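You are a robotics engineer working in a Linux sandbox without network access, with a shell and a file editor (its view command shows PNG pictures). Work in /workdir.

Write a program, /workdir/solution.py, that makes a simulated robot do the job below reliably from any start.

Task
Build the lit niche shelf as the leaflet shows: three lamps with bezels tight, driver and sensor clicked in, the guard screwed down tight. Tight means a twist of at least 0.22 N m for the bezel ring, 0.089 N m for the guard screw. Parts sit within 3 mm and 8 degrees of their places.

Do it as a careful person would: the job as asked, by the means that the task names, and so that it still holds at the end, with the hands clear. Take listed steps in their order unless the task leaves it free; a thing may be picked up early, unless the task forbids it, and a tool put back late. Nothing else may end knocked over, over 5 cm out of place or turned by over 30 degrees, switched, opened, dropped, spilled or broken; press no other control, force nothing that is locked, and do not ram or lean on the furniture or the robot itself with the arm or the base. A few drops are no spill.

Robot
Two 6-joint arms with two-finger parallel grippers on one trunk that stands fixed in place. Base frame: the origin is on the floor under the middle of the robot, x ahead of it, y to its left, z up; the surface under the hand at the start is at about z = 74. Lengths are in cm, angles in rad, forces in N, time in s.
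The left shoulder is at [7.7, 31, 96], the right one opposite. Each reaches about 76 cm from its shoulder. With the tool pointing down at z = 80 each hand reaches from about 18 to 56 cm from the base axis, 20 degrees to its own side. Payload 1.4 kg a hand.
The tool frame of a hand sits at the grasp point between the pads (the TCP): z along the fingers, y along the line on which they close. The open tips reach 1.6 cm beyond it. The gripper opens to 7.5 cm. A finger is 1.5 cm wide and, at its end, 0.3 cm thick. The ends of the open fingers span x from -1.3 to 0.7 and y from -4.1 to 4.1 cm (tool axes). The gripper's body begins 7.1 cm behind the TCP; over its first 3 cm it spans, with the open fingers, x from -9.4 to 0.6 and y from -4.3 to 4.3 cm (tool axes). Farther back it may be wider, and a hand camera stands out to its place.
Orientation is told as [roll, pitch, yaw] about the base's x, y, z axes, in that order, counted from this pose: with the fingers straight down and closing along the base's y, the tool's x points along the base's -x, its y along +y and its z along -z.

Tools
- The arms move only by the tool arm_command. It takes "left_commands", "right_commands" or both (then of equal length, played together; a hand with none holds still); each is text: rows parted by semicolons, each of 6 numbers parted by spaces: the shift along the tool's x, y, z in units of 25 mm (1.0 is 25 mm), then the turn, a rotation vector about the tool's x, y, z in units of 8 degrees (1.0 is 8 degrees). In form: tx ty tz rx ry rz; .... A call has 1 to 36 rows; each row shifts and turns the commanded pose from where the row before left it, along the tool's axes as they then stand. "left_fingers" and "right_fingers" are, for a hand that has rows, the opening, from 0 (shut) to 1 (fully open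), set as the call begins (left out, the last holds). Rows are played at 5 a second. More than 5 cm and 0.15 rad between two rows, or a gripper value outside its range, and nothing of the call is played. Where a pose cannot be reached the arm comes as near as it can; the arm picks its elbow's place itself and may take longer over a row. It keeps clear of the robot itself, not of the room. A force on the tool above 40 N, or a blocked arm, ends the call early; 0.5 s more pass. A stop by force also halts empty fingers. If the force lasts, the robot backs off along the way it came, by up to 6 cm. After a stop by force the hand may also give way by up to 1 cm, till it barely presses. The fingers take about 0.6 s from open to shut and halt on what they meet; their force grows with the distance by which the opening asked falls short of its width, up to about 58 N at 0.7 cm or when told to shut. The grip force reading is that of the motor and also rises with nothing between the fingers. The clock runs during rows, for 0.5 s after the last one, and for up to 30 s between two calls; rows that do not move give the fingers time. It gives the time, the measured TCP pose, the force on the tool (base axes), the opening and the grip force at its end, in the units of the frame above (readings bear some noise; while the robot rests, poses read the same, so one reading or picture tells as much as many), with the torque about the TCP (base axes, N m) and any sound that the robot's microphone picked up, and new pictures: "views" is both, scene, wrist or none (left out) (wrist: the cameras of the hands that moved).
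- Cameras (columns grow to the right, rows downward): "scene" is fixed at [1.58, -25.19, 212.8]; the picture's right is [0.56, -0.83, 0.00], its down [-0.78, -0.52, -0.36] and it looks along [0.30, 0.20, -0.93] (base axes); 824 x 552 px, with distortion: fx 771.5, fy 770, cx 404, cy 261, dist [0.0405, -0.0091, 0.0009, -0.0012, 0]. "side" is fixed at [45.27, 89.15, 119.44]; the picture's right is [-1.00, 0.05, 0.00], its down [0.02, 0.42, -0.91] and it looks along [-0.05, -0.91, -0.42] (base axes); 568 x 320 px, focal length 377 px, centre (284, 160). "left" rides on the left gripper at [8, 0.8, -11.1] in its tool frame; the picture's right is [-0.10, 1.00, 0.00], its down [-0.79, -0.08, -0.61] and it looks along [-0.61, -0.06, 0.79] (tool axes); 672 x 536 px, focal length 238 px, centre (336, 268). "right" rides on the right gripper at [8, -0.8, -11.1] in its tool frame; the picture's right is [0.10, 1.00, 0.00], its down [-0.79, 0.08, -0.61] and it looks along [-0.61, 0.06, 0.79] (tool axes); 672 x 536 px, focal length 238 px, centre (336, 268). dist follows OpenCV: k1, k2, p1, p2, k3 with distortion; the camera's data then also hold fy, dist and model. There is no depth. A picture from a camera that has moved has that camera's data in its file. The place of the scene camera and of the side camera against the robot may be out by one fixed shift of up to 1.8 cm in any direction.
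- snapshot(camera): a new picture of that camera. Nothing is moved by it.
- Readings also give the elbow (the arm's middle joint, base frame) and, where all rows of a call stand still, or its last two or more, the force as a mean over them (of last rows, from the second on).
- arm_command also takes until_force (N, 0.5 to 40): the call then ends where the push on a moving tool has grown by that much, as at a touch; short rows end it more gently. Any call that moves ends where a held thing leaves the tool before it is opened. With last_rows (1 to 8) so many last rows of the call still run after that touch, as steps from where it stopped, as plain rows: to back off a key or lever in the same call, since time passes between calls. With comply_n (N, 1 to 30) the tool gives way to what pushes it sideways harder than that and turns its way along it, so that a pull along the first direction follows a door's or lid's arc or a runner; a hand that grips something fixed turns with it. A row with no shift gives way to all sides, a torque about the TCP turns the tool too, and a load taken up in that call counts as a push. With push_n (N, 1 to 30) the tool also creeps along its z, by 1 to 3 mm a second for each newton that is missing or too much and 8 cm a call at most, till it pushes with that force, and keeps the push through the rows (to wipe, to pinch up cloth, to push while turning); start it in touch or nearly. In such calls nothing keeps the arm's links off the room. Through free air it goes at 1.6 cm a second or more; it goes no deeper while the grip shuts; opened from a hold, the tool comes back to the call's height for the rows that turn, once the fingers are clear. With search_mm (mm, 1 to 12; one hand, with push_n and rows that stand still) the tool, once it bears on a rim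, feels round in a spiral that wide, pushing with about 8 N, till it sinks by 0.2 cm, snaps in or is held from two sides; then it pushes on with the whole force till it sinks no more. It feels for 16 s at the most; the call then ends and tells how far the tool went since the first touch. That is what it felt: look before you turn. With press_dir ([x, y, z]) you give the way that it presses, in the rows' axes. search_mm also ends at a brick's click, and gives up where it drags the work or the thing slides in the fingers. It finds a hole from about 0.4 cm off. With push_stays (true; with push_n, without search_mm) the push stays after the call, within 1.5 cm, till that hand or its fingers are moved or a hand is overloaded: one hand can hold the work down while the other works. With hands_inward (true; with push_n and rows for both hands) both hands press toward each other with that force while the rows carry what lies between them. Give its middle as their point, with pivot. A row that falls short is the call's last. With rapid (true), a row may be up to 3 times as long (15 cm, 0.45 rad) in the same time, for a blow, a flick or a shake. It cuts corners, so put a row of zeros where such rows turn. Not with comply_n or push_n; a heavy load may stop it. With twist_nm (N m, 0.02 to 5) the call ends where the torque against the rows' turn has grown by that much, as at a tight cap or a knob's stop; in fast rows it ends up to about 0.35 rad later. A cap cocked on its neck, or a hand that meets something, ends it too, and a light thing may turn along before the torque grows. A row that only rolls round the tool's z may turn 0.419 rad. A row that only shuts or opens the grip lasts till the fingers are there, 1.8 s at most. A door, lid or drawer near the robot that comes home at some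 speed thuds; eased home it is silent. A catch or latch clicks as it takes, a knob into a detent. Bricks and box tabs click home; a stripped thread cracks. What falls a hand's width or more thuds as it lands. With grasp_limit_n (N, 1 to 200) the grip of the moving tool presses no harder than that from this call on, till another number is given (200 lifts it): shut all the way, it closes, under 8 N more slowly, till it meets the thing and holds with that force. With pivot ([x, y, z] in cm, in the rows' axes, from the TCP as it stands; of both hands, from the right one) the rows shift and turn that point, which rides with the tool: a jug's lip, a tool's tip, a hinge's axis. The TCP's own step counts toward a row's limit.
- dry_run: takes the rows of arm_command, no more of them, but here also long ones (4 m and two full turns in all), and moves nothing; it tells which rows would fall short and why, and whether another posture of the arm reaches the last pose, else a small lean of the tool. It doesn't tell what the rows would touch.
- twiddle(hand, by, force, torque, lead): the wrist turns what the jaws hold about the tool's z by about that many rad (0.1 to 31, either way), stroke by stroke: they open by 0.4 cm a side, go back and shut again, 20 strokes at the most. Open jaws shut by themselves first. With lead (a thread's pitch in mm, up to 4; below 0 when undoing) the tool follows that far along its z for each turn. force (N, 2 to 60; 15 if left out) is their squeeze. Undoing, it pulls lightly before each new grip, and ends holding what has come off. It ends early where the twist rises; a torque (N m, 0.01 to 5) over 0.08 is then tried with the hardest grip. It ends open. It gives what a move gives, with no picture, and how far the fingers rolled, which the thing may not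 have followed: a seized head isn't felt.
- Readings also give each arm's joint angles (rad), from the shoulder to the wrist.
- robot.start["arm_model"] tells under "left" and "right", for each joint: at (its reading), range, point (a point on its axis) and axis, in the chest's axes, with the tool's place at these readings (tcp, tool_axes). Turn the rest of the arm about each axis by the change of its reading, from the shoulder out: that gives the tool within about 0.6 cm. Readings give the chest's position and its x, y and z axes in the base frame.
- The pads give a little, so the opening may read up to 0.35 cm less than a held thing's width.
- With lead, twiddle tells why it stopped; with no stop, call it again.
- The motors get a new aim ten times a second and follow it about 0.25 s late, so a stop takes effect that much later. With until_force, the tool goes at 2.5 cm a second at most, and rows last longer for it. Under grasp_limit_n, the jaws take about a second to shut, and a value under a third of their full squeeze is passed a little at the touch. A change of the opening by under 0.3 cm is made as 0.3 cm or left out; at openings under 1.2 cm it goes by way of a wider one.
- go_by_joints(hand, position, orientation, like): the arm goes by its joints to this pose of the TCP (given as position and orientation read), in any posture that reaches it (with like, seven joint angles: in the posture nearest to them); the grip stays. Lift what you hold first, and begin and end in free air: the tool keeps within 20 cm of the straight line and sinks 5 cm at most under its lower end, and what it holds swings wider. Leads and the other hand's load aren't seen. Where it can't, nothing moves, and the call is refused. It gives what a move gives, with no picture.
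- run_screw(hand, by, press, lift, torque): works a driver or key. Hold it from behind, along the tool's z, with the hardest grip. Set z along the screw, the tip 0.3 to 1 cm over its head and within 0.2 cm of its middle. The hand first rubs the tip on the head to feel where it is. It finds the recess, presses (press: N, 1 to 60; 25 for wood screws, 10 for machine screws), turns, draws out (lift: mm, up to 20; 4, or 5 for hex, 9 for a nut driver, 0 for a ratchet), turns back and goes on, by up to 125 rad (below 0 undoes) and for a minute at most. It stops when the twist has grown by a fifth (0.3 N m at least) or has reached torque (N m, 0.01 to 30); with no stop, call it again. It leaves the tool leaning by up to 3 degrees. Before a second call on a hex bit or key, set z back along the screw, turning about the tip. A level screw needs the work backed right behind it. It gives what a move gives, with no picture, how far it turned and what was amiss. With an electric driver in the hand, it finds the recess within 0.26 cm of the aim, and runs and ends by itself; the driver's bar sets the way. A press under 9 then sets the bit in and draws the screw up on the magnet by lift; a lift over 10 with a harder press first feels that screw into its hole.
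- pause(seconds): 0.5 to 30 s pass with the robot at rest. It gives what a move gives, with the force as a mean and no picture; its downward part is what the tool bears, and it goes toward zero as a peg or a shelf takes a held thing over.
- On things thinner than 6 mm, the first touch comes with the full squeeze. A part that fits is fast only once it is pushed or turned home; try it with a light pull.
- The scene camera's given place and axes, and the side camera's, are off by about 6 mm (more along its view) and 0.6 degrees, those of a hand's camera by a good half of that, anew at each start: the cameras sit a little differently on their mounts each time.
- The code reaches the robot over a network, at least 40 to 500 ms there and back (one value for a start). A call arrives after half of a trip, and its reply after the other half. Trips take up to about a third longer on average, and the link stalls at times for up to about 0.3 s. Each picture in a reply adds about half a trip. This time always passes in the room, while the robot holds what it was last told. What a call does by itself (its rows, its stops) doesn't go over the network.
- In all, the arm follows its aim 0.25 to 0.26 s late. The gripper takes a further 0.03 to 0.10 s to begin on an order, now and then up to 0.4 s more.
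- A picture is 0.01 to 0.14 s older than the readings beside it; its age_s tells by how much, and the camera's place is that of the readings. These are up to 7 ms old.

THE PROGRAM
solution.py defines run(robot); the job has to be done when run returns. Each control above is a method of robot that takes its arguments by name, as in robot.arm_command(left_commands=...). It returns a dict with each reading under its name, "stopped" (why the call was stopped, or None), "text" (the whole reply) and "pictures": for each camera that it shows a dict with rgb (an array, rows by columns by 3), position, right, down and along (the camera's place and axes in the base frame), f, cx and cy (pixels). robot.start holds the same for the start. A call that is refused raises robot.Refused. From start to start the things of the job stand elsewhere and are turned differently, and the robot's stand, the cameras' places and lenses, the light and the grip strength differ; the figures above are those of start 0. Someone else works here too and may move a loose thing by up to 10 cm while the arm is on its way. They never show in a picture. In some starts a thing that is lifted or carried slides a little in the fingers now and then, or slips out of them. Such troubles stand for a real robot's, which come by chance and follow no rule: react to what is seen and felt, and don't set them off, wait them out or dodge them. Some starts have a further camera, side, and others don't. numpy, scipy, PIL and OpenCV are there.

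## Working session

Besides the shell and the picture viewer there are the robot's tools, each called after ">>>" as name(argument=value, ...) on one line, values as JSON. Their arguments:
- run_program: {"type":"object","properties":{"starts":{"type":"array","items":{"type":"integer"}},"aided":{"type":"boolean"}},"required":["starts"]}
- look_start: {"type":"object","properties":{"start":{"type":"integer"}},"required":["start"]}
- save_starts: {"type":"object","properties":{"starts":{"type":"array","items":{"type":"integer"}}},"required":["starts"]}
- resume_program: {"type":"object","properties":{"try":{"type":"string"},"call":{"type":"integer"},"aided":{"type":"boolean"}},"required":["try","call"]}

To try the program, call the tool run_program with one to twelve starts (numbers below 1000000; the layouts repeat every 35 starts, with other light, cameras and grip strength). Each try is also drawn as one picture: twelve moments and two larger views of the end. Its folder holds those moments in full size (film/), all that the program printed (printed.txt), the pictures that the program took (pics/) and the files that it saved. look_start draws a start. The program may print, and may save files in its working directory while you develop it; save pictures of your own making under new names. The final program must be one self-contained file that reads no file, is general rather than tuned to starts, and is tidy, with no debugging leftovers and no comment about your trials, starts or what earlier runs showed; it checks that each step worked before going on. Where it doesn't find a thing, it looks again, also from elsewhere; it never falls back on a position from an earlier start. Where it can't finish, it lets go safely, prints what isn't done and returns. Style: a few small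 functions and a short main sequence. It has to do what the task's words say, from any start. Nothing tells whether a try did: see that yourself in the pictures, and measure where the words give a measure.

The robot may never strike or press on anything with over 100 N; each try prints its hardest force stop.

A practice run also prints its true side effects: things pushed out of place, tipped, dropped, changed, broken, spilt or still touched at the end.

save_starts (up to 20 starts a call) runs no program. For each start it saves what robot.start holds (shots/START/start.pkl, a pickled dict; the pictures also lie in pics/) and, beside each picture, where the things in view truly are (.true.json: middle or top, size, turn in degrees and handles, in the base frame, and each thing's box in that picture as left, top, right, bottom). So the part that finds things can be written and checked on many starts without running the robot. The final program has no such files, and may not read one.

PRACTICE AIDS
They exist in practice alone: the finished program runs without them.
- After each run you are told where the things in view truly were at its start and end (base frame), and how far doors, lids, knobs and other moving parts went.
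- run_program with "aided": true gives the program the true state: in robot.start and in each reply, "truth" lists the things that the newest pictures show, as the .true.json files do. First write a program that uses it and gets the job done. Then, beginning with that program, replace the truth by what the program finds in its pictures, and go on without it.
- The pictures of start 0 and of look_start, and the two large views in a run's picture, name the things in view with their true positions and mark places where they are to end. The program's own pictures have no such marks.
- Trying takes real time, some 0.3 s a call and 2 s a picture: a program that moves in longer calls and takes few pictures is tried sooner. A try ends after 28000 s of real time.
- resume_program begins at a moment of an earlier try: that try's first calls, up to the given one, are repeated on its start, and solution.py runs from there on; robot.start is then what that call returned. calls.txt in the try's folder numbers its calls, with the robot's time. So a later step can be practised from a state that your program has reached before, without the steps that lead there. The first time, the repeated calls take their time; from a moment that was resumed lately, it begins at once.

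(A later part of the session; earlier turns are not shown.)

```bash
cd /workdir && cat src/d_arm.py src/a_geom.py
```

```text
# ---------------------------------------------------------------- one arm

OPEN = 7.5
CLEAR = 81.3
STIFFNESS = np.array([80.0, 80.0, 80.0, 10.0, 10.0, 10.0])
BACKLASH = np.array([1.7, 0, 0, 0, 0, 0.5]) / 1000
RUN_IN = np.outer([4, 4, 3.2, 2.4, 1.8, 1.3, 0.9, 0.6, 0.3, 0], [-6, -10, -12, 10, -8, -6]) / 1000
MOST_BIAS = np.repeat([0.7, 0.02], 3)
# An arm's errors: the zeros of its six joints, then a shift and a tilt of the whole arm.
USUAL_ERRORS = np.array([0, 0.005, 0, 0, 0, 0, 0, 0, 0.3, 0, -0.012])
ERROR_SPREAD = np.array([0.012, 0.009, 0.009, 0.05, 0.035, 0.05, 3, 3, 3, 0.006, 0.006])


class Arm:
    """An arm with soft joints. `q` are its joints as read, `aim` as commanded, `pose` is where the tool truly is."""

    def __init__(self, robot, side):
        self.robot, self.side, self.sign = robot, side, SIDES[side]
        self.shoulder = np.array([6.0, 30 * self.sign])
        self.mount = CAMERA[side]
        self.set_errors(USUAL_ERRORS)
        self.q, self.play, self.bias = None, np.zeros(6), np.zeros(6)
        self.load = None        # what it holds, as a part whose pose is in the tool's frame
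        self.origin = None      # the pose of the tool at which that was taken
        self.weight = 0.0
        self.parked = self.clicked = False
        self.read(robot.start)
        self.aim = self.q

    def set_errors(self, errors):
        middle = move(42, 20 * self.sign, 82)
        self.offset, self.frame = errors[:6], middle @ pose_of(np.r_[errors[6:], 0]) @ inv(middle)

    def first_doubt(self):
        """The covariance of its errors, which leave the tool within a centimetre or so in front of the robot."""
        sure = np.diag(1 / ERROR_SPREAD ** 2)
        for x, y in ((30, 10), (48, 10), (48, 35), (30, 45)):
            J = 100 * jacobian(inverse(hand_at([x, y * self.sign, 82], 0), self.sign), self.sign)[:3]
            J = np.c_[J, np.eye(3), np.cross([X, Y], [x - 42, (y - 20) * self.sign, 0]).T]
            sure += J.T @ J / 0.7 ** 2
        return np.linalg.inv(sure)

    def read(self, reply):
        tool = move(*reply[self.side + "_position"])
        tool[:3, :3] = Rotation.from_euler("xyz", reply[self.side + "_orientation"]).as_matrix()
        q = inverse(tool @ DOWN, self.sign)
        if self.q is not None:
            self.play = np.clip(self.play + self.q - q, -BACKLASH, BACKLASH)
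        self.q, self.reply = q, reply
        self.width, self.squeeze = reply[self.side + "_width"], reply[self.side + "_grasp_force"]

    def slack(self, q):
        """What the true joint angles have over the readings: zero errors and sag."""
        s, e, w, r = np.moveaxis(q[..., 1:5], -1, 0)
        reach = UPPER_ARM * np.sin(s) - FOREARM[0] * np.sin(-s - e) - FOREARM[2] * np.cos(s + e)
        return self.offset + np.stack([0 * s, 0.00026 * (reach - 33), 0 * s, 0.011 * np.sin(s + e + w),
                                       0.0107 * np.cos(r), 0 * s], -1)

    @property
    def joints(self):
        return self.q + self.slack(self.q) + self.play

    @property
    def pose(self):
        return self.frame @ forward(self.joints, self.sign)

    @property
    def holds(self):
        return self.load is not None and self.width > 0.7 * self.load.kind.width - 0.35

    def margins(self, poses):
        """The angle that each joint has left at these poses, then the hand's room from the body (dm)."""
        q = inverse(inv(self.frame) @ poses, self.sign)
        both = np.array([q - self.slack(q), inverse(poses, self.sign)])
        room = (body_clearance(forward(both[0], self.sign)) - 0.7) / 10
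        return np.concatenate([np.minimum(both - LOW, HIGH - both).min(0), room[..., None]], -1)

    def within_reach(self, T, margin=0.13):
        """The pose, shifted as far as is needed to leave elbow and wrist this angle and to clear the body."""
        back = np.r_[self.shoulder - T[:2, 3], 0] / norm(self.shoulder - T[:2, 3])
        while self.margins(T)[2:4].min() < margin and norm(self.shoulder - T[:2, 3]) > 20:
            T = move(*0.2 * back) @ T
        while self.margins(T)[6] < margin and T[0, 3] < 36:
            T = move(0.2, 0, 0.1) @ T
        return T

    def aim_at(self, T, push=0.0):
        """The joint command that brings the tool to a pose, where it then pushes down with this many N."""
        T = self.within_reach(move(*self.bias[:3]) @ swung(T, self.bias[3:]), 0.02)
        true = inverse(inv(self.frame) @ T, self.sign)
        bend = jacobian(true, self.sign)[2] * (self.weight - push) / STIFFNESS
        return np.clip(true - self.slack(true) + bend, LOW + 0.005, HIGH - 0.005)

    def send(self, aims, width=None, rest=0, **options):
        """Command these joint angles one after the other."""
        rows = []
        for aim in aims:
            n = int(abs(aim - self.aim).max() / 0.25) + 1
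            while True:
                poses = [forward(q, self.sign) for q in np.linspace(self.aim, aim, n + 1)]
                steps = np.array([step_of(inv(a) @ b) for a, b in zip(poses, poses[1:])])
                excess = max(norm(steps[:, :3]).max() / 4, norm(steps[:, 3:]).max() / 0.14)
                if excess <= 1:
                    break
                n = int(n * excess) + 1
            rows += list(steps)
            self.aim = aim
        self.run_rows(rows + [np.zeros(6)] * rest, width, **options)

    def call(self, control, **arguments):
        try:
            self.read(control(**arguments))
        except self.robot.Refused as refusal:
            self.aim = self.q
            raise Stopped(f"a move of the {self.side} arm was refused") from refusal

    def run_rows(self, rows, width=None, **options):
        self.parked = False
        if width is not None:
            options[self.side + "_fingers"] = float(np.clip(width / OPEN, 0, 1))
        rows = [" ".join(f"{v:.6f}" for v in row / np.repeat([2.5, np.radians(8)], 3)) for row in rows]
        for first in range(0, len(rows), 36):
            self.call(self.robot.arm_command, **{self.side + "_commands": ";".join(rows[first:first + 36])}, **options)
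            trace("send", self)
            self.clicked |= "snap" in self.reply["text"] or "click" in self.reply["text"]
            if self.reply["stopped"] or "out of reach" in self.reply["text"]:
                self.aim = self.q
                raise Stopped(f"the {self.side} arm was stopped: {self.reply['stopped'] or 'out of reach'}")

    def straight(self, goal, step=2.0, **options):
        here = self.pose
        whole = step_of(inv(here) @ goal)
        n = int(max(norm(whole[:3]) / step, norm(whole[3:]) / 0.1)) + 1
        self.send([self.aim_at(between(here, goal, t)) for t in np.arange(1, n + 1) / n], **options)

    def aloft(self, T):
        """The pose, raised till the hand and its load clear all that stands on the table."""
        points = hand_points(self.width)
        if self.load:
            points = np.r_[points, carry(self.load.pose, self.load.kind.outline())]
        return self.within_reach(raised(T, max(0, CLEAR - carry(T, points)[:, 2].min())))

    def travel(self, goal, **options):
        """Go up, across and down."""
        if self.margins(self.within_reach(goal, 0.02)).min() < -0.06:
            raise Unreachable(f"the {self.side} arm can't reach where it should go")
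        here = self.pose
        whole = step_of(inv(here) @ goal)
        if norm(whole[3:]) < 0.1 and norm((goal - here)[:2, 3]) < 2.5 and goal[2, 3] > here[2, 3] - 1:
            return self.straight(goal, **options)
        ends = [inverse(self.aloft(T), self.sign) for T in (here, goal)]
        path = [self.aloft(forward(q, self.sign)) for q in np.linspace(*ends, int(abs(ends[1] - ends[0]).max() / 0.11) + 2)]
        path = [path[0]] * int(path[0][2, 3] > here[2, 3] + 1) + path + [path[-1]] * int(path[-1][2, 3] > goal[2, 3] + 1)
        self.bias = self.bias / 2
        self.send([self.aim_at(T) for T in path + [goal]], **options)

    def lower(self, goal, last=0.0):
        """Come down on a pose, the last cm in a straight line; gives the tool's miss.

        All joints run in the same way each time, so that their friction always holds them back alike.
        """
        top, here = raised(goal, last), self.pose
        path = [self.aim_at(raised(here, top[2, 3] + 1 - here[2, 3]))] * int(here[2, 3] < top[2, 3] - 0.3)
        path += list(np.clip(self.aim_at(top) + RUN_IN, LOW + 0.005, HIGH - 0.005))
        path += [self.aim_at(raised(goal, z)) for z in np.linspace(last, 0, int(np.ceil(last / 0.3)) + 1)[1:]]
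        self.send(path, rest=1)
        pose = self.pose
        return np.r_[(pose - goal)[:3, 3], goal[:3, :3] @ step_of(inv(goal) @ pose)[3:]]

    def rehearse(self, goal, within=0.07, tries=3):
        """Come down in free air, to learn by how much the tool misses."""
        for k in range(tries):
            miss = self.lower(goal)
            trace("rehearse", miss * [10, 10, 10, 57, 57, 57])
            good = norm(miss[:3] * [1, 1, 0.4]) < within
            self.bias = np.clip(self.bias - miss * np.repeat([0.85, 0.6], 3) / (1 + 0.7 * k + good), -MOST_BIAS, MOST_BIAS)
            if good:
                break

    def feel(self, T, over):
        """By how much the hand is held up when it comes down on a pose."""
        self.travel(raised(T, over + 1))
        self.rehearse(raised(T, over + 0.4), within=0.12, tries=2)
        return self.lower(raised(T, -0.5), over + 0.9)[2] - 0.5

    def press(self, force, at=None, rest=1, **options):
        self.send([self.aim_at(self.pose if at is None else at, force)], rest=rest, **options)

    def open(self, width):
        self.send([], width=width, rest=2)

    def shut(self, force):
        """Close the fingers gently, then squeeze with this many N."""
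        self.send([], width=0, rest=4, grasp_limit_n=min(force, 12))
        for more in (0, 3, -3):
            if self.squeeze > 0.8 * force or self.width < 0.3:
                break
            self.send([], width=0, rest=2, grasp_limit_n=force + more)

    def clench(self, width):
        """Close the fingers gently on a thing of this width, then squeeze as hard as they can."""
        self.send([], width=width - 0.25, rest=3, grasp_limit_n=200)
        self.send([], width=0, rest=3)

    def jump(self, goal):
        """Go to a pose by the joints, which also makes the commanded pose known again after a stop."""
        self.bias = np.zeros(6)
        aim = self.aim_at(goal)
        told = forward(aim, self.sign)
        angles = Rotation.from_matrix((told @ DOWN)[:3, :3]).as_euler("xyz")
        self.call(self.robot.go_by_joints, hand=self.side, position=told[:3, 3].tolist(), orientation=angles.tolist())
        self.aim = self.q if self.reply["stopped"] else aim

    def park(self):
        """Go out of the scene camera's way."""
        if not self.parked:
            goal = hand_at([22, 50 * self.sign, 92], 0.8 * self.sign)
            if self.pose[2, 3] < 90:
                self.travel(raised(goal, -1))
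            self.jump(goal)
            self.parked = True

    def viewpoint(self, point, swing=0.0, height=6.0):
        """A pose from which the hand's camera sees this point well."""
        way = point[:2] - self.shoulder
        tilt = np.clip((norm(way) - 40) / 36, 0, 0.65)
        return self.within_reach(hand_at(point + height * Z, np.arctan2(way[1], way[0]) + swing, tilt), 0.2)

    def look(self):
        self.send([], rest=1, views="wrist")
        view = View(self.reply["pictures"][self.side], self.pose @ self.mount)
        for sign in (-1, 1):
            for part in (np.r_[FINGER_INSIDE[:6], FINGER_OUTSIDE[:5]],
                         np.r_[FINGER_INSIDE[4:], FINGER_OUTSIDE[4:], FINGER_ROOT]):
                view.hide(carry(self.pose, on_finger(part, self.width, sign)))
        view.hide(carry(self.pose, [[x, y, -6.2] for x in (0.3, -40) for y in (-7, 7)] + [[6, y, -14] for y in (-7, 7)]))
        return view

    def outline(self):
        """Sets of points whose hulls cover the arm."""
        frames, cube = links(self.joints, self.sign), shifted(move(), *[(-4.5, 4.5)] * 3)[:, :3, 3]
        limbs = [np.r_[frames[a][:3, 3] + cube, frames[b][:3, 3] + cube] for a, b in ((0, 2), (2, 3), (3, 5))]
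        return limbs + [carry(self.pose, [[x, y, z] for x, z in ((1, 2), (-10, -6), (11, -10), (0, -18)) for y in (-5.5, 5.5)])]

    def calibrate_camera(self, picture):
        """Find how the camera sits on the hand, from the outline of the fingers."""
        view, edges = View(picture, CAMERA[self.side]), finger_edges(self.width)
        poses = shifted(move(), span(0.9, 0.1), span(0.9, 0.1), span(0.6, 0.3))
        start = poses[np.argmax(edge_scores(view, edges[::2], poses))]
        fit = Fit(view, lambda eye: edges, move(), [0.3] * 3 + [0.005] * 3, (5, 3, 2, 2, 2), start)
        trace("camera", self.side, fit.share, step_of(fit.pose))
        if fit.share > 0.75:
            self.mount = inv(fit.pose) @ CAMERA[self.side]
        return fit.share > 0.75
from contextlib import suppress
from copy import copy
from dataclasses import dataclass, field

import cv2
import numpy as np
from scipy.linalg import block_diag
from scipy.spatial.transform import Rotation

TABLE = 74.0
X, Y, Z = np.eye(3)
PI = np.pi


class Trouble(Exception):
    """A step did not work out."""


class Unreachable(Trouble):
    """No hand can get there."""


class Stopped(Trouble):
    """A move ended early."""


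MISHAPS = (Trouble, ValueError, IndexError, cv2.error)  # the last three come of pictures that show nothing useful


# ---------------------------------------------------------------- poses (4 x 4, cm and rad)

def move(x=0.0, y=0.0, z=0.0):
    T = np.eye(4)
    T[:3, 3] = x, y, z
    return T


def turn(vector):
    T = np.eye(4)
    T[:3, :3] = cv2.Rodrigues(np.array(vector, float))[0]
    return T


def spin(axis, angle):
    """The turn about an axis for an angle, or the turns for an array of them."""
    K, a = np.pad(np.cross(np.eye(3), axis), (0, 1)), np.asarray(angle)[..., None, None]
    return np.eye(4) + np.sin(a) * K + (1 - np.cos(a)) * (K @ K)


def inv(T):
    out = np.eye(4)
    out[:3, :3] = T[:3, :3].T
    out[:3, 3] = -T[:3, 3] @ T[:3, :3]
    return out


def step_of(T):
    """Shift and rotation vector of a pose."""
    return np.r_[T[:3, 3], Rotation.from_matrix(T[:3, :3]).as_rotvec()]


def pose_of(step):
    return move(*step[:3]) @ turn(step[3:])


def carry(T, points):
    return np.asarray(points) @ T[:3, :3].T + T[:3, 3]


def carry_all(poses, points):
    return points @ np.swapaxes(poses[..., :3, :3], -1, -2) + poses[..., None, :3, 3]


def between(A, B, t):
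    return A @ pose_of(t * step_of(inv(A) @ B))


def raised(T, height):
    return move(z=height) @ T


def swung(T, vector):
    """The pose, turned where it stands by a rotation vector in the base's axes."""
    return move(*T[:3, 3]) @ turn(vector) @ move(*-T[:3, 3]) @ T


def norm(v):
    return np.linalg.norm(v, axis=-1)


def yaw_of(T):
    return np.arctan2(T[1, 0], T[0, 0])


def tilt_of(T):
    return np.arccos(np.clip(T[..., 2, 2], -1, 1))


def wrap(angle):
    return (angle + PI) % (2 * PI) - PI


def span(reach, step):
    n = round(reach / step)
    return np.arange(-n, n + 1) * step


def shifted(T, xs, ys, zs=(0.0,)):
    """The pose, shifted over a grid in the base's axes."""
    grid = np.stack(np.meshgrid(xs, ys, zs), -1).reshape(-1, 3)
    poses = np.tile(T, (len(grid), 1, 1))
    poses[:, :3, 3] += grid
    return poses


def corners(middle, x, y):
    return shifted(move(*middle), (-x, x), (-y, y))[:, :3, 3]


def gap(T, half, points):
    """How far these points lie, seen from above, outside a rectangle round the pose."""
    c, s = np.cos(yaw_of(T)), np.sin(yaw_of(T))
    return norm(np.maximum(abs((points[..., :2] - T[:2, 3]) @ [[c, -s], [s, c]]) - half, 0))


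def hand_at(point, yaw, tilt=0.0):
    """The tool at this point, fingers down, turned by `yaw` and then tilted so that its camera sinks."""
    return move(*point) @ turn(yaw * Z) @ turn(-tilt * Y) @ DOWN


# ---------------------------------------------------------------- the arms' kinematics

DOWN = np.diag([-1.0, 1.0, -1.0, 1.0])
SIDES = {"left": 1, "right": -1}
LOW = np.array([-2.58, -1.536, 0.30, -1.536, 0.035, -2.059])
HIGH = np.array([2.58, 2.059, 3.054, 1.536, 3.107, 2.059])
UPPER_ARM, FOREARM, WRIST, HAND = 26.4, np.array([24.5, 0, 6.0]), 7.4, np.array([4.4, 0, 16.63])
# The robot keeps these balls round a hand (middle, radius) out of these boxes round its body (middle, half sides).
HAND_BALLS = np.array([[8.4, 0, -11.3, 2], [-4.1, 0, -6.5, 7.2], [-2.2, 0, -1.7, 5]])
BODY_BOXES = np.array([[[1, 0, 72.3], [15, 44.5, 12.3]], [[6.1, 30, 98.7], [5.1, 3.7, 7.8]], [[-5.4, 0, 100], [8.6, 19, 30]]])


def links(q, sign):
    """The frames of the six joints, then that of the tool."""
    q = np.moveaxis(q, -1, 0)
    out = [move(6, 30 * sign, 96) @ spin(Z, -sign * q[0])]
    out.append(out[-1] @ move(2) @ spin(Y, q[1]))
    out.append(out[-1] @ move(z=UPPER_ARM) @ spin(Y, q[2] - PI / 2))
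    out.append(out[-1] @ move(*FOREARM) @ spin(Y, q[3] - PI / 2))
    out.append(out[-1] @ move(z=-WRIST) @ spin(X, sign * (q[4] - PI / 2)))
    out.append(out[-1] @ spin(Z, sign * q[5]))
    return out + [out[-1] @ DOWN @ move(*HAND)]


def forward(q, sign):
    return links(q, sign)[-1]


def inverse(T, sign):
    """Joint angles for a pose or a stack of poses; the elbow's angle is negative where it is too far."""
    wrist = T[..., :3, 3] - T[..., :3, :3] @ HAND - [6, 30 * sign, 96]
    swing = np.arctan2(wrist[..., 1], wrist[..., 0])
    R = T[..., :3, :3] * [-1, 1, -1]
    c, s = np.cos(swing)[..., None], np.sin(swing)[..., None]
    ahead, across = c * R[..., 0, :] + s * R[..., 1, :], c * R[..., 1, :] - s * R[..., 0, :]
    pitch = np.arctan2(ahead[..., 2], R[..., 2, 2])
    lean = -np.arcsin(np.clip(across[..., 2], -1, 1))
    roll = np.arctan2(across[..., 0], across[..., 1])
    x = norm(wrist[..., :2]) - 2 + WRIST * np.sin(pitch)
    z = wrist[..., 2] + WRIST * np.cos(pitch)
    a, b = UPPER_ARM, norm(FOREARM)
    cosine = (x * x + z * z - a * a - b * b) / (2 * a * b)
    bend = np.arccos(np.clip(cosine, -1, 1))
    shoulder = np.arctan2(x, z) - np.arctan2(b * np.sin(bend), a + b * np.cos(bend))
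    elbow = np.where(cosine > 1, -cosine, bend + np.arctan2(FOREARM[2], FOREARM[0]))
    return np.stack([-sign * swing, shoulder, elbow, pitch - shoulder - elbow + PI, PI / 2 + sign * lean,
                     sign * roll], -1)


def jacobian(q, sign):
    """How the tool shifts (m) and turns for each joint, in the base's axes."""
    *joints, tool = links(q, sign)
    axes = [-sign * Z, Y, Y, Y, sign * X, sign * Z]
    axes = np.array([F[:3, :3] @ a for F, a in zip(joints, axes)])
    return np.r_[np.cross(axes, [(tool - F)[:3, 3] / 100 for F in joints]).T, axes.T]


def body_clearance(poses):
    balls = carry_all(poses, HAND_BALLS[:, :3])
    balls[..., 1] = abs(balls[..., 1])
    outside = np.maximum(abs(balls[..., None, :] - BODY_BOXES[:, 0]) - BODY_BOXES[:, 1], 0)
    return (norm(outside).min(-1) - HAND_BALLS[:, 3]).min(-1)
```

```bash
cd /workdir && cat src/g_parts.py src/h_plan.py
```

```text
# ---------------------------------------------------------------- parts in the hands' pictures

def leanings(most):
    """Upright, and leaning to all sides by up to this angle."""
    rings = np.linspace(0, most, round(most / 0.27) + 1)[1:]
    return [move()] + [turn(t * np.array([np.cos(a), np.sin(a), 0])) for t in rings for a in np.arange(8) * PI / 4]


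def levelled(T):
    """The pose with its z upright, or straight down if it is nearer to that."""
    return swung(T, np.cross(T[:3, 2] * np.sign(T[2, 2]), Z))


def across(view, T, reach, step):
    """The pose, shifted over a grid that faces the camera."""
    return view.pose @ shifted(inv(view.pose) @ T, span(reach, step), span(reach, step))


def best_of(view, kind, poses, blur=1.5):
    poses = np.array(poses)
    edges = kind.edges(carry(inv(poses[len(poses) // 2]), view.eye))
    return poses[np.argmax(edge_scores(view, edges, poses, blur))]


def refit(view, kind, T, shift=0.5):
    """The fit of a part that lies near this pose; level, unless the picture speaks against it."""
    lean, twist, scale = 0.02 + kind.leans / 3, 0.2 if kind.ways else 1e-4, 0.05 if kind.lying else 0.003
    fit = Fit(view, kind.edges, T, [shift] * 3 + [lean, lean, twist], (4, 3, 2, 2), scale=scale)
    if abs(fit.pose[2, 2]) < (0.996 if kind is MODULE else 0.975):
        return fit
    flat = Fit(view, kind.edges, levelled(fit.pose), [shift] * 3 + [0.006, 0.006, twist], (3, 2, 2), scale=scale)
    return flat if flat.score > 0.85 * fit.score else fit


def search_part(view, kind, near, reach=2.0):
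    """The best fit of a part within reach of a pose."""
    near = move(*near[:3, 3]) @ turn(yaw_of(near) * Z)
    turns = leanings(kind.leans)
    if any(kind.half):
        turns = [turn((a + b) * Z) @ turn(c * Y) for a in (0, PI) for b in span(0.1, 0.1) for c in span(0.25, 0.25)]
    elif kind is SENSOR:
        turns += [kind.resting(R, -kind.height * Z) for R in kind.on_side(1, PI)]
    starts = []
    for R in turns:
        poses = shifted(near @ R, span(reach, 0.2), span(reach, 0.2), span(1, 1))
        scores = edge_scores(view, kind.edges(carry(inv(near @ R), view.eye))[::2], poses, 2.0)
        starts.append((scores.max(), poses[np.argmax(scores)]))
    fits = []
    for _, T in sorted(starts, key=lambda each: -each[0])[:5]:
        T = refit(view, kind, T).pose
        if kind.ways and not any(kind.half):
            poses = [T @ turn(a * Z) for a in np.arange(0, 2 * PI / kind.ways, 0.08)]
            T = max(poses, key=lambda T: edge_scores(view, kind.edges(carry(inv(T), view.eye)), T, 1.0))
        fits.append(refit(view, kind, T))
    return max(fits, key=lambda fit: fit.score)


def paint_sensor(view, T, middle):
    """How blue the sensor looks round this pixel. Its stem is white; its cap mirrors the ceiling or the table."""
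    ring, eye, image = arc(0 * Z, 1, Z, 24)[:, :3], carry(inv(T), view.eye), np.zeros((400, 400), np.uint8)
    sight = (T[:3, 3] - view.eye) / norm(T[:3, 3] - view.eye)
    for radius, top, bottom in [(0.8, -1.0, -2.2), (1.08, 0, -1.0)][::1 if eye[2] > -1 else -1]:
        upper, lower = radius * ring + top * Z, radius * ring + bottom * Z
        faces = [(np.array([upper[k], lower[k], lower[k - 1], upper[k - 1]]), ring[k] + ring[k - 1]) for k in range(24)]
        for corners, out in faces + [(upper, Z), (lower, -Z)] + [(0.375 * ring, Z)] * (top == 0):
            normal = T[:3, :3] @ out / norm(out)
            up = normal[2] + 0.3 if top else (sight - 2 * (sight @ normal) * normal)[2]
            blue = 250 if norm(corners[0]) < 0.5 else np.interp(up, [-0.4, 0.8], [20, 95 if top else 115])
            if (eye - corners[0]) @ out > 0:
                cv2.fillConvexPoly(image, (4 * (view.project(carry(T, corners)) - middle + 50)).astype(np.int32), blue)
    return cv2.GaussianBlur(cv2.resize(image, (100, 100), interpolation=cv2.INTER_AREA).astype(np.float32), (0, 0), 1)


def match_sensor(view, poses, reach):
    """Score and pose of the best match of the sensor on its side, within reach of one of these poses."""
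    blue, matches = np.log((view.image[..., 2] + 8) / (view.image[..., 0] + 8)), []
    blue[view.free == 0] = np.median(blue[view.free > 0])
    for T in poses:
        middle, pixel = view.project(carry(T, -1.1 * Z)), max(carry(inv(view.pose), T[:3, 3])[2], 5) / view.focal[0]
        painted, n = paint_sensor(view, T, middle), round(reach / pixel)
        near = cv2.dilate((painted > 5).astype(np.uint8), np.ones((11, 11)))
        patch = cv2.getRectSubPix(blue, (100 + 2 * n,) * 2, np.clip(middle, 0, np.array(blue.shape[::-1]) - 1).tolist())
        scores = cv2.matchTemplate(patch, painted, cv2.TM_CCOEFF_NORMED, mask=near)
        _, score, _, at = cv2.minMaxLoc(np.where(abs(scores) < 1, scores, 0))
        matches.append((score, move(*view.pose[:3, :2] @ (np.array(at) - n) * pixel) @ T))
    return max(matches, key=lambda match: match[0])


def track_sensor(view, T, reach, yaws):
    """The same near one pose, turned by any of these angles and in both of the ways in which it comes to lie."""
    turns = [turn((yaw_of(T) + a) * Z) @ turn(tilt * Y) for a in yaws for tilt in (1.29, PI / 2)]
    return match_sensor(view, [move(*carry(T, -1.1 * Z)) @ R @ move(z=1.1) for R in turns], reach)


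def spot_sensor(view, foot):
    """The same near a point of a surface."""
    _, T = match_sensor(view, [SENSOR.resting(R, foot) for R in SENSOR.on_side(16)], 2.0)
    return track_sensor(view, move(*on_level(view, T[:3, 3], foot[2] + 1.1) - T[:3, 3]) @ T, 0.6, span(PI, PI / 20))


def blank_shelf(rig, view):
    """Mask what belongs on the shelf; gives the pixels of the guard's tabs, on which a screw may lie."""
    fit, tabs = rig.find_shelf(view, 1.2, 0.03), np.zeros_like(view.free)
    shelf = fit.pose if fit.share > 0.45 else rig.shelf
    for mark in SHELF_MARKS:
        view.hide(carry(shelf, corners(*mark)), 1)
    for part in rig.fitted:
        outline = carry(raised(part.pose, 0 if part.fast else part.kind.short), part.kind.outline())
        view.hide(carry(shelf, np.maximum(outline, [-np.inf, -np.inf, 0])), 1)
    for hole in SCREW_HOLES * (not rig.wanted(GUARD)):
        hull = view.hull(carry(shelf, corners(POCKET + 0.95 * (hole - POCKET) + 0.1 * Z, 1.27, 0.97)))
        cv2.fillConvexPoly(tabs, hull, 1)
        cv2.polylines(view.free, [hull], True, 0, 3)
    return tabs * view.free > 0


def metal(rig, view, point):
    """How much each pixel differs from what is around it as bare steel does, in spots as small as a screw at this point."""
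    tabs = gap(rig.shelf, SHELF.half, point) < 3 and blank_shelf(rig, view)
    rgb, plain = view.rgb.copy(), (view.free > 0) & ~np.asarray(tabs)
    rgb[~plain] = np.median(rgb[plain], 0)
    over_wood = np.log((view.rgb + np.float32(8)) / (cv2.medianBlur(rgb, 41) + np.float32(8)))
    bluer, lighter = over_wood[..., 2] - over_wood[..., 0], over_wood[..., 1]
    shine = np.clip(np.maximum(bluer / 0.2, (abs(lighter + 0.1) - 0.3) / 0.5 + 5 * np.minimum(bluer, 0)), 0, 1)
    if np.any(tabs):
        light = np.log(view.rgb[tabs, 1] + 8.0)
        shine[tabs] = np.interp(light - np.percentile(light, 60), [-0.9, -0.6, 0.08, 0.3], [1, 0, 0, 1])
    solid = cv2.GaussianBlur(shine, (0, 0), 1) * view.free > 0.62
    _, spots, boxes, _ = cv2.connectedComponentsWithStats(solid.astype(np.uint8))
    large = norm(boxes[:, 2:4]) > 3.8 * view.focal[0] / carry(inv(view.pose), point)[2]
    return shine * view.free * (cv2.dilate((large[spots] & solid).astype(np.uint8), np.ones((5, 5))) == 0)


def match_head(view, T, reach):
    """Score and pose of the best match of a screw's head, which is bright when seen from straight above."""
    poses, view = across(view, T, reach, 0.05), copy(view)
    pixels = view.project(carry_all(poses, np.vstack([arc(-0.1 * Z, r, Z, 16)[:, :3] for r in (0.32, 0.52)])))
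    ring, around = np.split(np.log(sample(view.image, pixels)[..., 1:].mean(-1) + 15), 2, -1)
    scores = np.sort(np.clip(ring - around, -1, 1), -1)[:, :12].mean(-1)
    view.free = np.ones_like(view.free)
    return scores.max(), Fit(view, SCREW.edges, poses[np.argmax(scores)], [0.1, 0.1] + [1e-4] * 4, (2, 2), scale=0.05).pose


def match_screw(view, shine, poses):
    """Score and pose of the best match of a screw's outline among these poses, which are all turned alike."""
    T, mask = poses[len(poses) // 2], np.zeros((64, 64), np.uint8)
    middle, outline = view.project(carry(T, -0.6 * Z)), SCREW.outline()
    if T[2, 2] > 0.99:
        outline[:, 2] = np.maximum(outline[:, 2], -1.25)
    for points in np.split(carry(T, outline), 2):
        hull = cv2.convexHull((16 * (view.project(points) - middle + 32)).astype(np.int32))
        cv2.fillConvexPoly(mask, hull, 255, cv2.LINE_AA, 4)
    away = cv2.distanceTransform((mask < 70).astype(np.uint8), cv2.DIST_L2, 3)
    offsets = np.argwhere(away < 4.5)[:, ::-1] - 32
    inside, sector = away[away < 4.5] == 0, (np.arctan2(*offsets.T) % (2 * PI) // (PI / 3))
    zones = np.array([inside] + [~inside & (sector == k) for k in range(6)], np.float32).T
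    pixels = view.project(carry_all(poses, -0.6 * Z[None])) + offsets
    free = sample(view.free, pixels)
    means = (sample(shine, pixels) * free) @ zones / np.maximum(free @ zones, 0.5 * zones.sum(0) + 1e-6)
    scores = means[:, 0] - 0.7 * means[:, 1:].mean(1) - 0.4 * means[:, 1:].max(1)
    return scores.max(), poses[np.argmax(scores)]


def spot_screw(rig, view, foot, reach):
    """Scores and poses of a screw that stands or lies near this point of a surface, one for each way it may be turned."""
    shine, grid = metal(rig, view, foot), span(reach, 0.12)
    standing = [move(), turn(PI * Y)]
    rough = [match_screw(view, shine, shifted(SCREW.resting(R, foot), grid, grid)) for R in standing + SCREW.on_side(12)]
    middle = Part(SCREW, max(rough, key=lambda match: match[0])[1]).middle
    matches = [match_screw(view, shine, across(view, SCREW.resting(R, np.r_[middle[:2], foot[2]]), 0.6, 0.06))
               for R in standing + SCREW.on_side(36)]
    head = match_head(view, SCREW.resting(move(), foot), reach)
    return [head if head[0] > 0.55 else matches[0]] + matches[1:]


def settle(rig, part, eye):
    """Add a line of sight to a small part, and put the part where these lines meet what it rests on."""
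    part.sightings.append((eye, part.pose[:3, 3].copy()))
    ways = [(point - eye) / norm(point - eye) for eye, point in part.sightings]
    rows = np.vstack([(np.eye(3) - np.outer(way, way)) / 0.04 for way in ways])
    wanted = np.concatenate([block @ point for block, (_, point) in zip(np.split(rows, len(ways)), part.sightings)])
    rest, options = part.pose[2, 3] - carry(part.pose, part.kind.outline())[:, 2].min(), []
    for level, spread in ((TABLE, 0.15), (TRAY_TOP, 0.15), (SHELF_TOP, 0.15), (part.pose[2, 3] - rest, 1.0)):
        A, b = np.r_[rows, [Z / spread]], np.r_[wanted, (level + rest) / spread]
        point = np.linalg.lstsq(A, b, rcond=None)[0]
        odd = 4 * (rig.surface(point + part.middle - part.pose[:3, 3]) != level) + 4 * spread
        options.append((norm(A @ point - b) ** 2 + odd, point))
    trace("settle", part.kind.name, np.array([o[0] for o in options]), min(options, key=lambda option: option[0])[1])
    part.pose[:3, 3] = min(options, key=lambda option: option[0])[1]


def track(rig, view, part, reach):
    """The pose of a part that should lie within reach of where it was."""
    kind = part.kind
    if kind is SCREW:
        score, T = match_head(view, part.pose, reach)
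        if score < 0.55 or part.pose[2, 2] < 0.9:
            score, T = match_screw(view, metal(rig, view, part.middle), across(view, part.pose, reach, 0.04))
        good = score > 0.25
    elif kind is SENSOR and part.lies:
        score, T = track_sensor(view, part.pose, reach, span(0.24, 0.06))
        good = score > 0.6
    else:
        fit = refit(view, kind, best_of(view, kind, across(view, part.pose, reach, 0.1)))
        score, T, good = fit.share, fit.pose, fit.share > 0.55
    trace("track", kind.name, round(score, 2), (T - part.pose)[:3, 3], "tilt", np.degrees(tilt_of(T)).round())
    if not good:
        raise Trouble(f"the {kind.name} is not where it was")
    return T


def track_load(view, hand, load):
    """How a part sits in the fingers, between which it may have slid or tipped."""
    kind, pads, before = load.kind, move(z=1.3), hand @ load.pose
    if kind is SCREW:
        score, T = match_head(view, before, 0.6)
        trace("load", round(score, 2), (inv(hand) @ T - load.pose)[:3, 3] * 10)
        if score < 0.55:
            raise Trouble("the guard screw has moved in the fingers")
        return inv(hand) @ T
    axes, twist, scale = move(), 0.1 if kind.ways and not any(kind.half) else 0.02, 0.05 if kind.lying else 0.006
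    axes[:3, :3] = np.c_[np.cross(hand[:3, 1], before[:3, 2]), hand[:3, 1], before[:3, 2]]
    tips = kind is not DIFFUSER     # its plain rim doesn't tell its tilt
    moved = best_of(view, kind, [hand @ move(x, 0, z) @ pads @ turn(a * Y) @ inv(pads) @ load.pose
                                 for x in span(0.9, 0.15) for z in span(0.6, 0.2) for a in span(0.36 * tips, 0.09)])
    still, slid = (Fit(view, kind.edges, T, [0.3, 0.06, deep, roll, tip, twist], (3, 2, 2), axes=axes, scale=scale)
                   for T, deep, roll, tip in ((before, 0.06, 0.012, 0.04 if any(kind.half) else 0.008), (moved, 0.15, 0.05, 0.02 + 0.08 * tips)))
    sight = (view.eye - before[:3, 3]) / norm(view.eye - before[:3, 3])
    mirrored = not any(kind.half) and slid.pose[:3, 2] @ before[:3, 2] < (slid.pose[:3, 2] @ sight) * (before[:3, 2] @ sight)
    fit = slid if slid.score > 1.1 * still.score + 3 and slid.share > 0.55 and not mirrored else still
    trace("load", fit is slid, round(fit.share, 2), fit.count, step_of(inv(pads) @ inv(hand) @ fit.pose @ inv(load.pose) @ pads) * [10, 10, 10, 57, 57, 57])
    if fit.share < 0.45 and tips:
        raise Trouble(f"the {kind.name} has moved in the fingers")
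    return inv(hand) @ fit.pose if fit.share > 0.45 else load.pose


# ---------------------------------------------------------------- choosing grasps and places

def same(part, other, roughly):
    """Whether these two are one thing. What the scene camera shows is known only roughly."""
    if roughly and part.kind is other.kind and other.distance(part.middle) == 0:
        return True
    return norm(part.middle - other.middle) < 0.5 + 0.5 * other.kind.radius


class Ground:
    """How high things stand on the table, one part left out. Their sides slope, to keep the hand off them."""
    SLOPE = 1.6

    def __init__(self, rig, without=None):
        loose = [part for part in rig.likely() if rig.surface(part.middle) < SHELF_TOP]
        parts, clutter = loose + rig.on_shelf(), rig.clutter.copy()
        for part in parts + [without] * bool(without):
            clutter[part.distance(GRID) < (0.5 if part.kind is SCREW else 2.2)] = 0
        clutter = cv2.morphologyEx(clutter, cv2.MORPH_OPEN, disc(0.5)) | (GRID[..., 0] < 12)
        things = [(TRAY_TOP + 3.5, cv2.distanceTransform(1 - clutter, cv2.DIST_L2, 3) * CELL)]
        for T, holders in zip(rig.trays, HOLDERS):
            things.append((TRAY_TOP, gap(T, TRAY, GRID)))
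            things += [(TRAY_TOP + at[2], np.maximum(gap(T @ move(*at), half, GRID) - r, 0)) for at, half, r in holders]
        things += [(carry(part.pose, part.kind.outline())[:, 2].max(), part.distance(GRID)) for part in parts
                   if without is None or not same(part, without, part in loose)]
        self.height = np.max([np.maximum(top - self.SLOPE * away, TABLE) for top, away in things], 0).astype(np.float32)
        self.floor = np.where(np.minimum(*[gap(T, TRAY, GRID) for T in rig.trays]) == 0, TRAY_TOP, TABLE)
        flat = rig.bare | (without.distance(GRID) < 1.5 if without else False)
        self.room = sum(cv2.distanceTransform((flat & (self.floor == z) & (abs(self.height - z) < 0.01)).astype(np.uint8),
                                              cv2.DIST_L2, 3) for z in (TABLE, TRAY_TOP)) * CELL
        self.near_trays = (GRID[..., 1] < rig.trays[0][1, 3] + 19) & (GRID[..., 1] > rig.trays[1][1, 3] - 19)

    def under(self, points):
        return np.maximum(sample(self.height, cells(points)), TABLE)

    def free_places(self, kind, near, most=16):
        """Bare points of the table and the trays with room for a part and the fingers, those next to `near` first."""
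        good = (self.room > kind.radius + max(kind.half) + 1.5) & (abs(FROM_SHOULDER - 35) < 12) & (GRID[..., 0] > 20)
        scores = good * self.near_trays / (1 + norm(GRID - near[:2])) / (1 + pin_costs(kind, self.floor))
        return [np.r_[GRID[at], self.floor[at]] for at in peaks(scores, 5 / CELL, 0, most)]


def pin_costs(kind, heights):
    """A module's pins may stick in the table's top, so it is rather put down on a tray."""
    return 8 * (kind is MODULE) * (np.asarray(heights) < TRAY_TOP - 0.4)


def opening(kind):
    return min(kind.width + 1.7, OPEN)


def grasps(kind):
    """Poses of the tool in the frame of a part."""
    yaws = [0, PI] if any(kind.half) else np.arange(24) * PI / 12
    pitches = np.radians(np.arange(-132, 228, 6) if kind.lying else np.arange(-36, 49, 6))
    holds = [hand_at([*handle, -kind.depth], yaw, pitch) @ inv(pad_point(kind, pitch))
             for handle in kind.handles for yaw in yaws for pitch in pitches]
    if kind is SCREW:  # taken askew, it turns between the fingers; that will do to bring it to a better place
        side = inv(kind.resting(turn(kind.lying * Y), 0 * Z))
        holds += [side @ hand_at([0.15, 0, 0.3], yaw, pitch) @ inv(pad_point(kind, pitch))
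                  for yaw in yaws if abs(np.sin(yaw)) > 0.4 for pitch in np.radians([-15, 0, 15, 30, 42, 48])]
    return np.array(holds)


def pad_point(kind, pitch):
    """The place between the pads that goes to a part's grasping depth."""
    return move(0.12, 0, 1.3) if kind.lying else move(np.clip(1.5 * pitch, -0.5, 0.5), 0, 1.55)


def likes(kind, T):
    """All poses in which a part is the same as in this one."""
    n = kind.ways or 24
    return np.array([T @ turn(2 * PI * k / n * Z) for k in range(n)])


def costs(arm, ground, poses, width, steep=0.5):
    """How bad these poses of the tool are: for their tilt, the joints' limits and what the hand would touch."""
    cost = np.full(poses.shape[:-2], np.inf)
    ok = PI - tilt_of(poses) < max(0.92, 2 * steep - 0.1)
    margins = arm.margins(raised(poses[ok], 1.5)) - [0, 0, 0.08, 0, 0, 0, 0]
    ok[ok] = margins.min(-1) > 0.03
    if ok.any():
        margins, poses = margins[margins.min(-1) > 0.03], poses[ok]
        hand = hand_points(width)
        points, spare = carry_all(poses, hand), np.minimum(0.05 * norm(hand[:, ::2] - [0, 1.55]), 0.5) - 0.13
        deep = np.maximum((ground.under(points) - points[..., 2] + spare).max(-1), 0)
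        cost[ok] = (((PI - tilt_of(poses)) / steep) ** 2 + (poses[:, 2, 1] / 0.3) ** 2
                    + 3 * np.exp(-margins / 0.13).sum(-1) + np.where(deep < 1.2, (deep / 0.2) ** 2, np.inf))
    return cost


def fitting_costs(rig, arm, ground, poses, kind):
    """The same for poses at a seat, where the camera should be over the shelf, and straight over a screw."""
    if kind is SCREW:
        aslant = np.arccos(poses[..., 2, :3] @ [0.54, 0, -0.84])
        return costs(arm, ground, raised(poses, -0.3), 1.5) + np.where(aslant < 0.17, (aslant / 0.15) ** 2, np.inf)
    blind = gap(rig.shelf, (11, 4.5), carry_all(poses, np.array([[6.0, 0, 0]]))[..., 0, :])
    return costs(arm, ground, poses, opening(kind), 0.25) + (blind / 5) ** 2 * (kind is not SHELF)


def rests(kind, point):
    """Poses in which a part may be put down at a point. From the steepest of its tilts the sensor falls on its side."""
    tilts = {SCREW: [kind.lying], SENSOR: [0, kind.lying, 1.85, PI]}.get(kind, [0])
    return [kind.resting(R, point) for tilt in tilts for R in kind.on_side(12, tilt)]


def plan(rig, part, seat):
    """The arm and the grasp for a part, where to put it down if it can't go straight to its seat, and the grasp's cost.

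    `seat` is in the base frame; with None the part only goes out of the way.
    """
    kind, ground, width = part.kind, Ground(rig, part), opening(part.kind)
    if not kind.ways and abs(part.pose[2, 2]) < 0.999:
        part.pose = part.pose @ turn(np.arctan2(-part.pose[2, 1], -part.pose[2, 0]) * Z)
    holds = grasps(kind)
    hands = part.pose @ holds
    again = sum(6 * (norm((hands - T)[:, :3, :3].reshape(-1, 9)) < 0.6) * (norm((hands - T)[:, :3, 3]) < 1.5) for T in rig.misses)
    askew = 3 * (abs(holds[:, 2, 1]) > 0.1)
    aslant = np.where((kind is SCREW) & (abs(hands[:, 2, 1]) > 0.15), np.inf, 0)     # both fingers have to touch down
    take = np.array([costs(arm, ground, hands, width) + again + askew + aslant for arm in rig.arms])
    give = np.zeros_like(take)
    if seat is not None:
        ends = likes(kind, raised(seat, kind.short))[:, None] @ holds
        give = np.array([fitting_costs(rig, arm, ground, ends, kind).min(0) for arm in rig.arms])
    total, stages = (take + give + (np.inf if seat is None else 0))[:, None], [None]
    if total.min() > 6 + 3 * (kind is SCREW) and kind is not SHELF:
        near = np.array([30, 50 * np.sign(part.pose[1, 3])]) if seat is None else rig.shelf[:2, 3]
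        stages += [T for point in ground.free_places(kind, near) for T in rests(kind, point)]
    if len(stages) > 1:
        put, ahead = np.array([costs(arm, ground, np.array(stages[1:])[:, None] @ holds, width) for arm in rig.arms]), give
        put += pin_costs(kind, [T[2, 3] - kind.height for T in stages[1:]])[:, None]
        for _ in range(3):
            later = (put + (ahead + askew)[:, None]).min((0, 2))[:, None] + 4
            ahead = np.minimum(give, (put + later).min(1))
        total = np.concatenate([total, take[:, None] + put + later], 1)
    a, s, g = np.unravel_index(np.argmin(total), total.shape)
    trace("plan", kind.name, part.pose[:3, 3], "tilt", np.degrees(tilt_of(part.pose)).round(), rig.arms[a].side, "direct",
          total[:, 0].min().round(1), "best", total.min().round(1), "take", take[a, g].round(1), "hand tilt",
          np.degrees(PI - tilt_of(part.pose @ holds[g])).round(), None if s == 0 else (stages[s][:3, 3], np.degrees(tilt_of(stages[s])).round()))
    if np.isinf(total.min()) or take[a, g] > 16:
        raise Unreachable(f"no hand can take the {kind.name} where it lies")
    return rig.arms[a], holds[g], stages[s], take[a, g]
```

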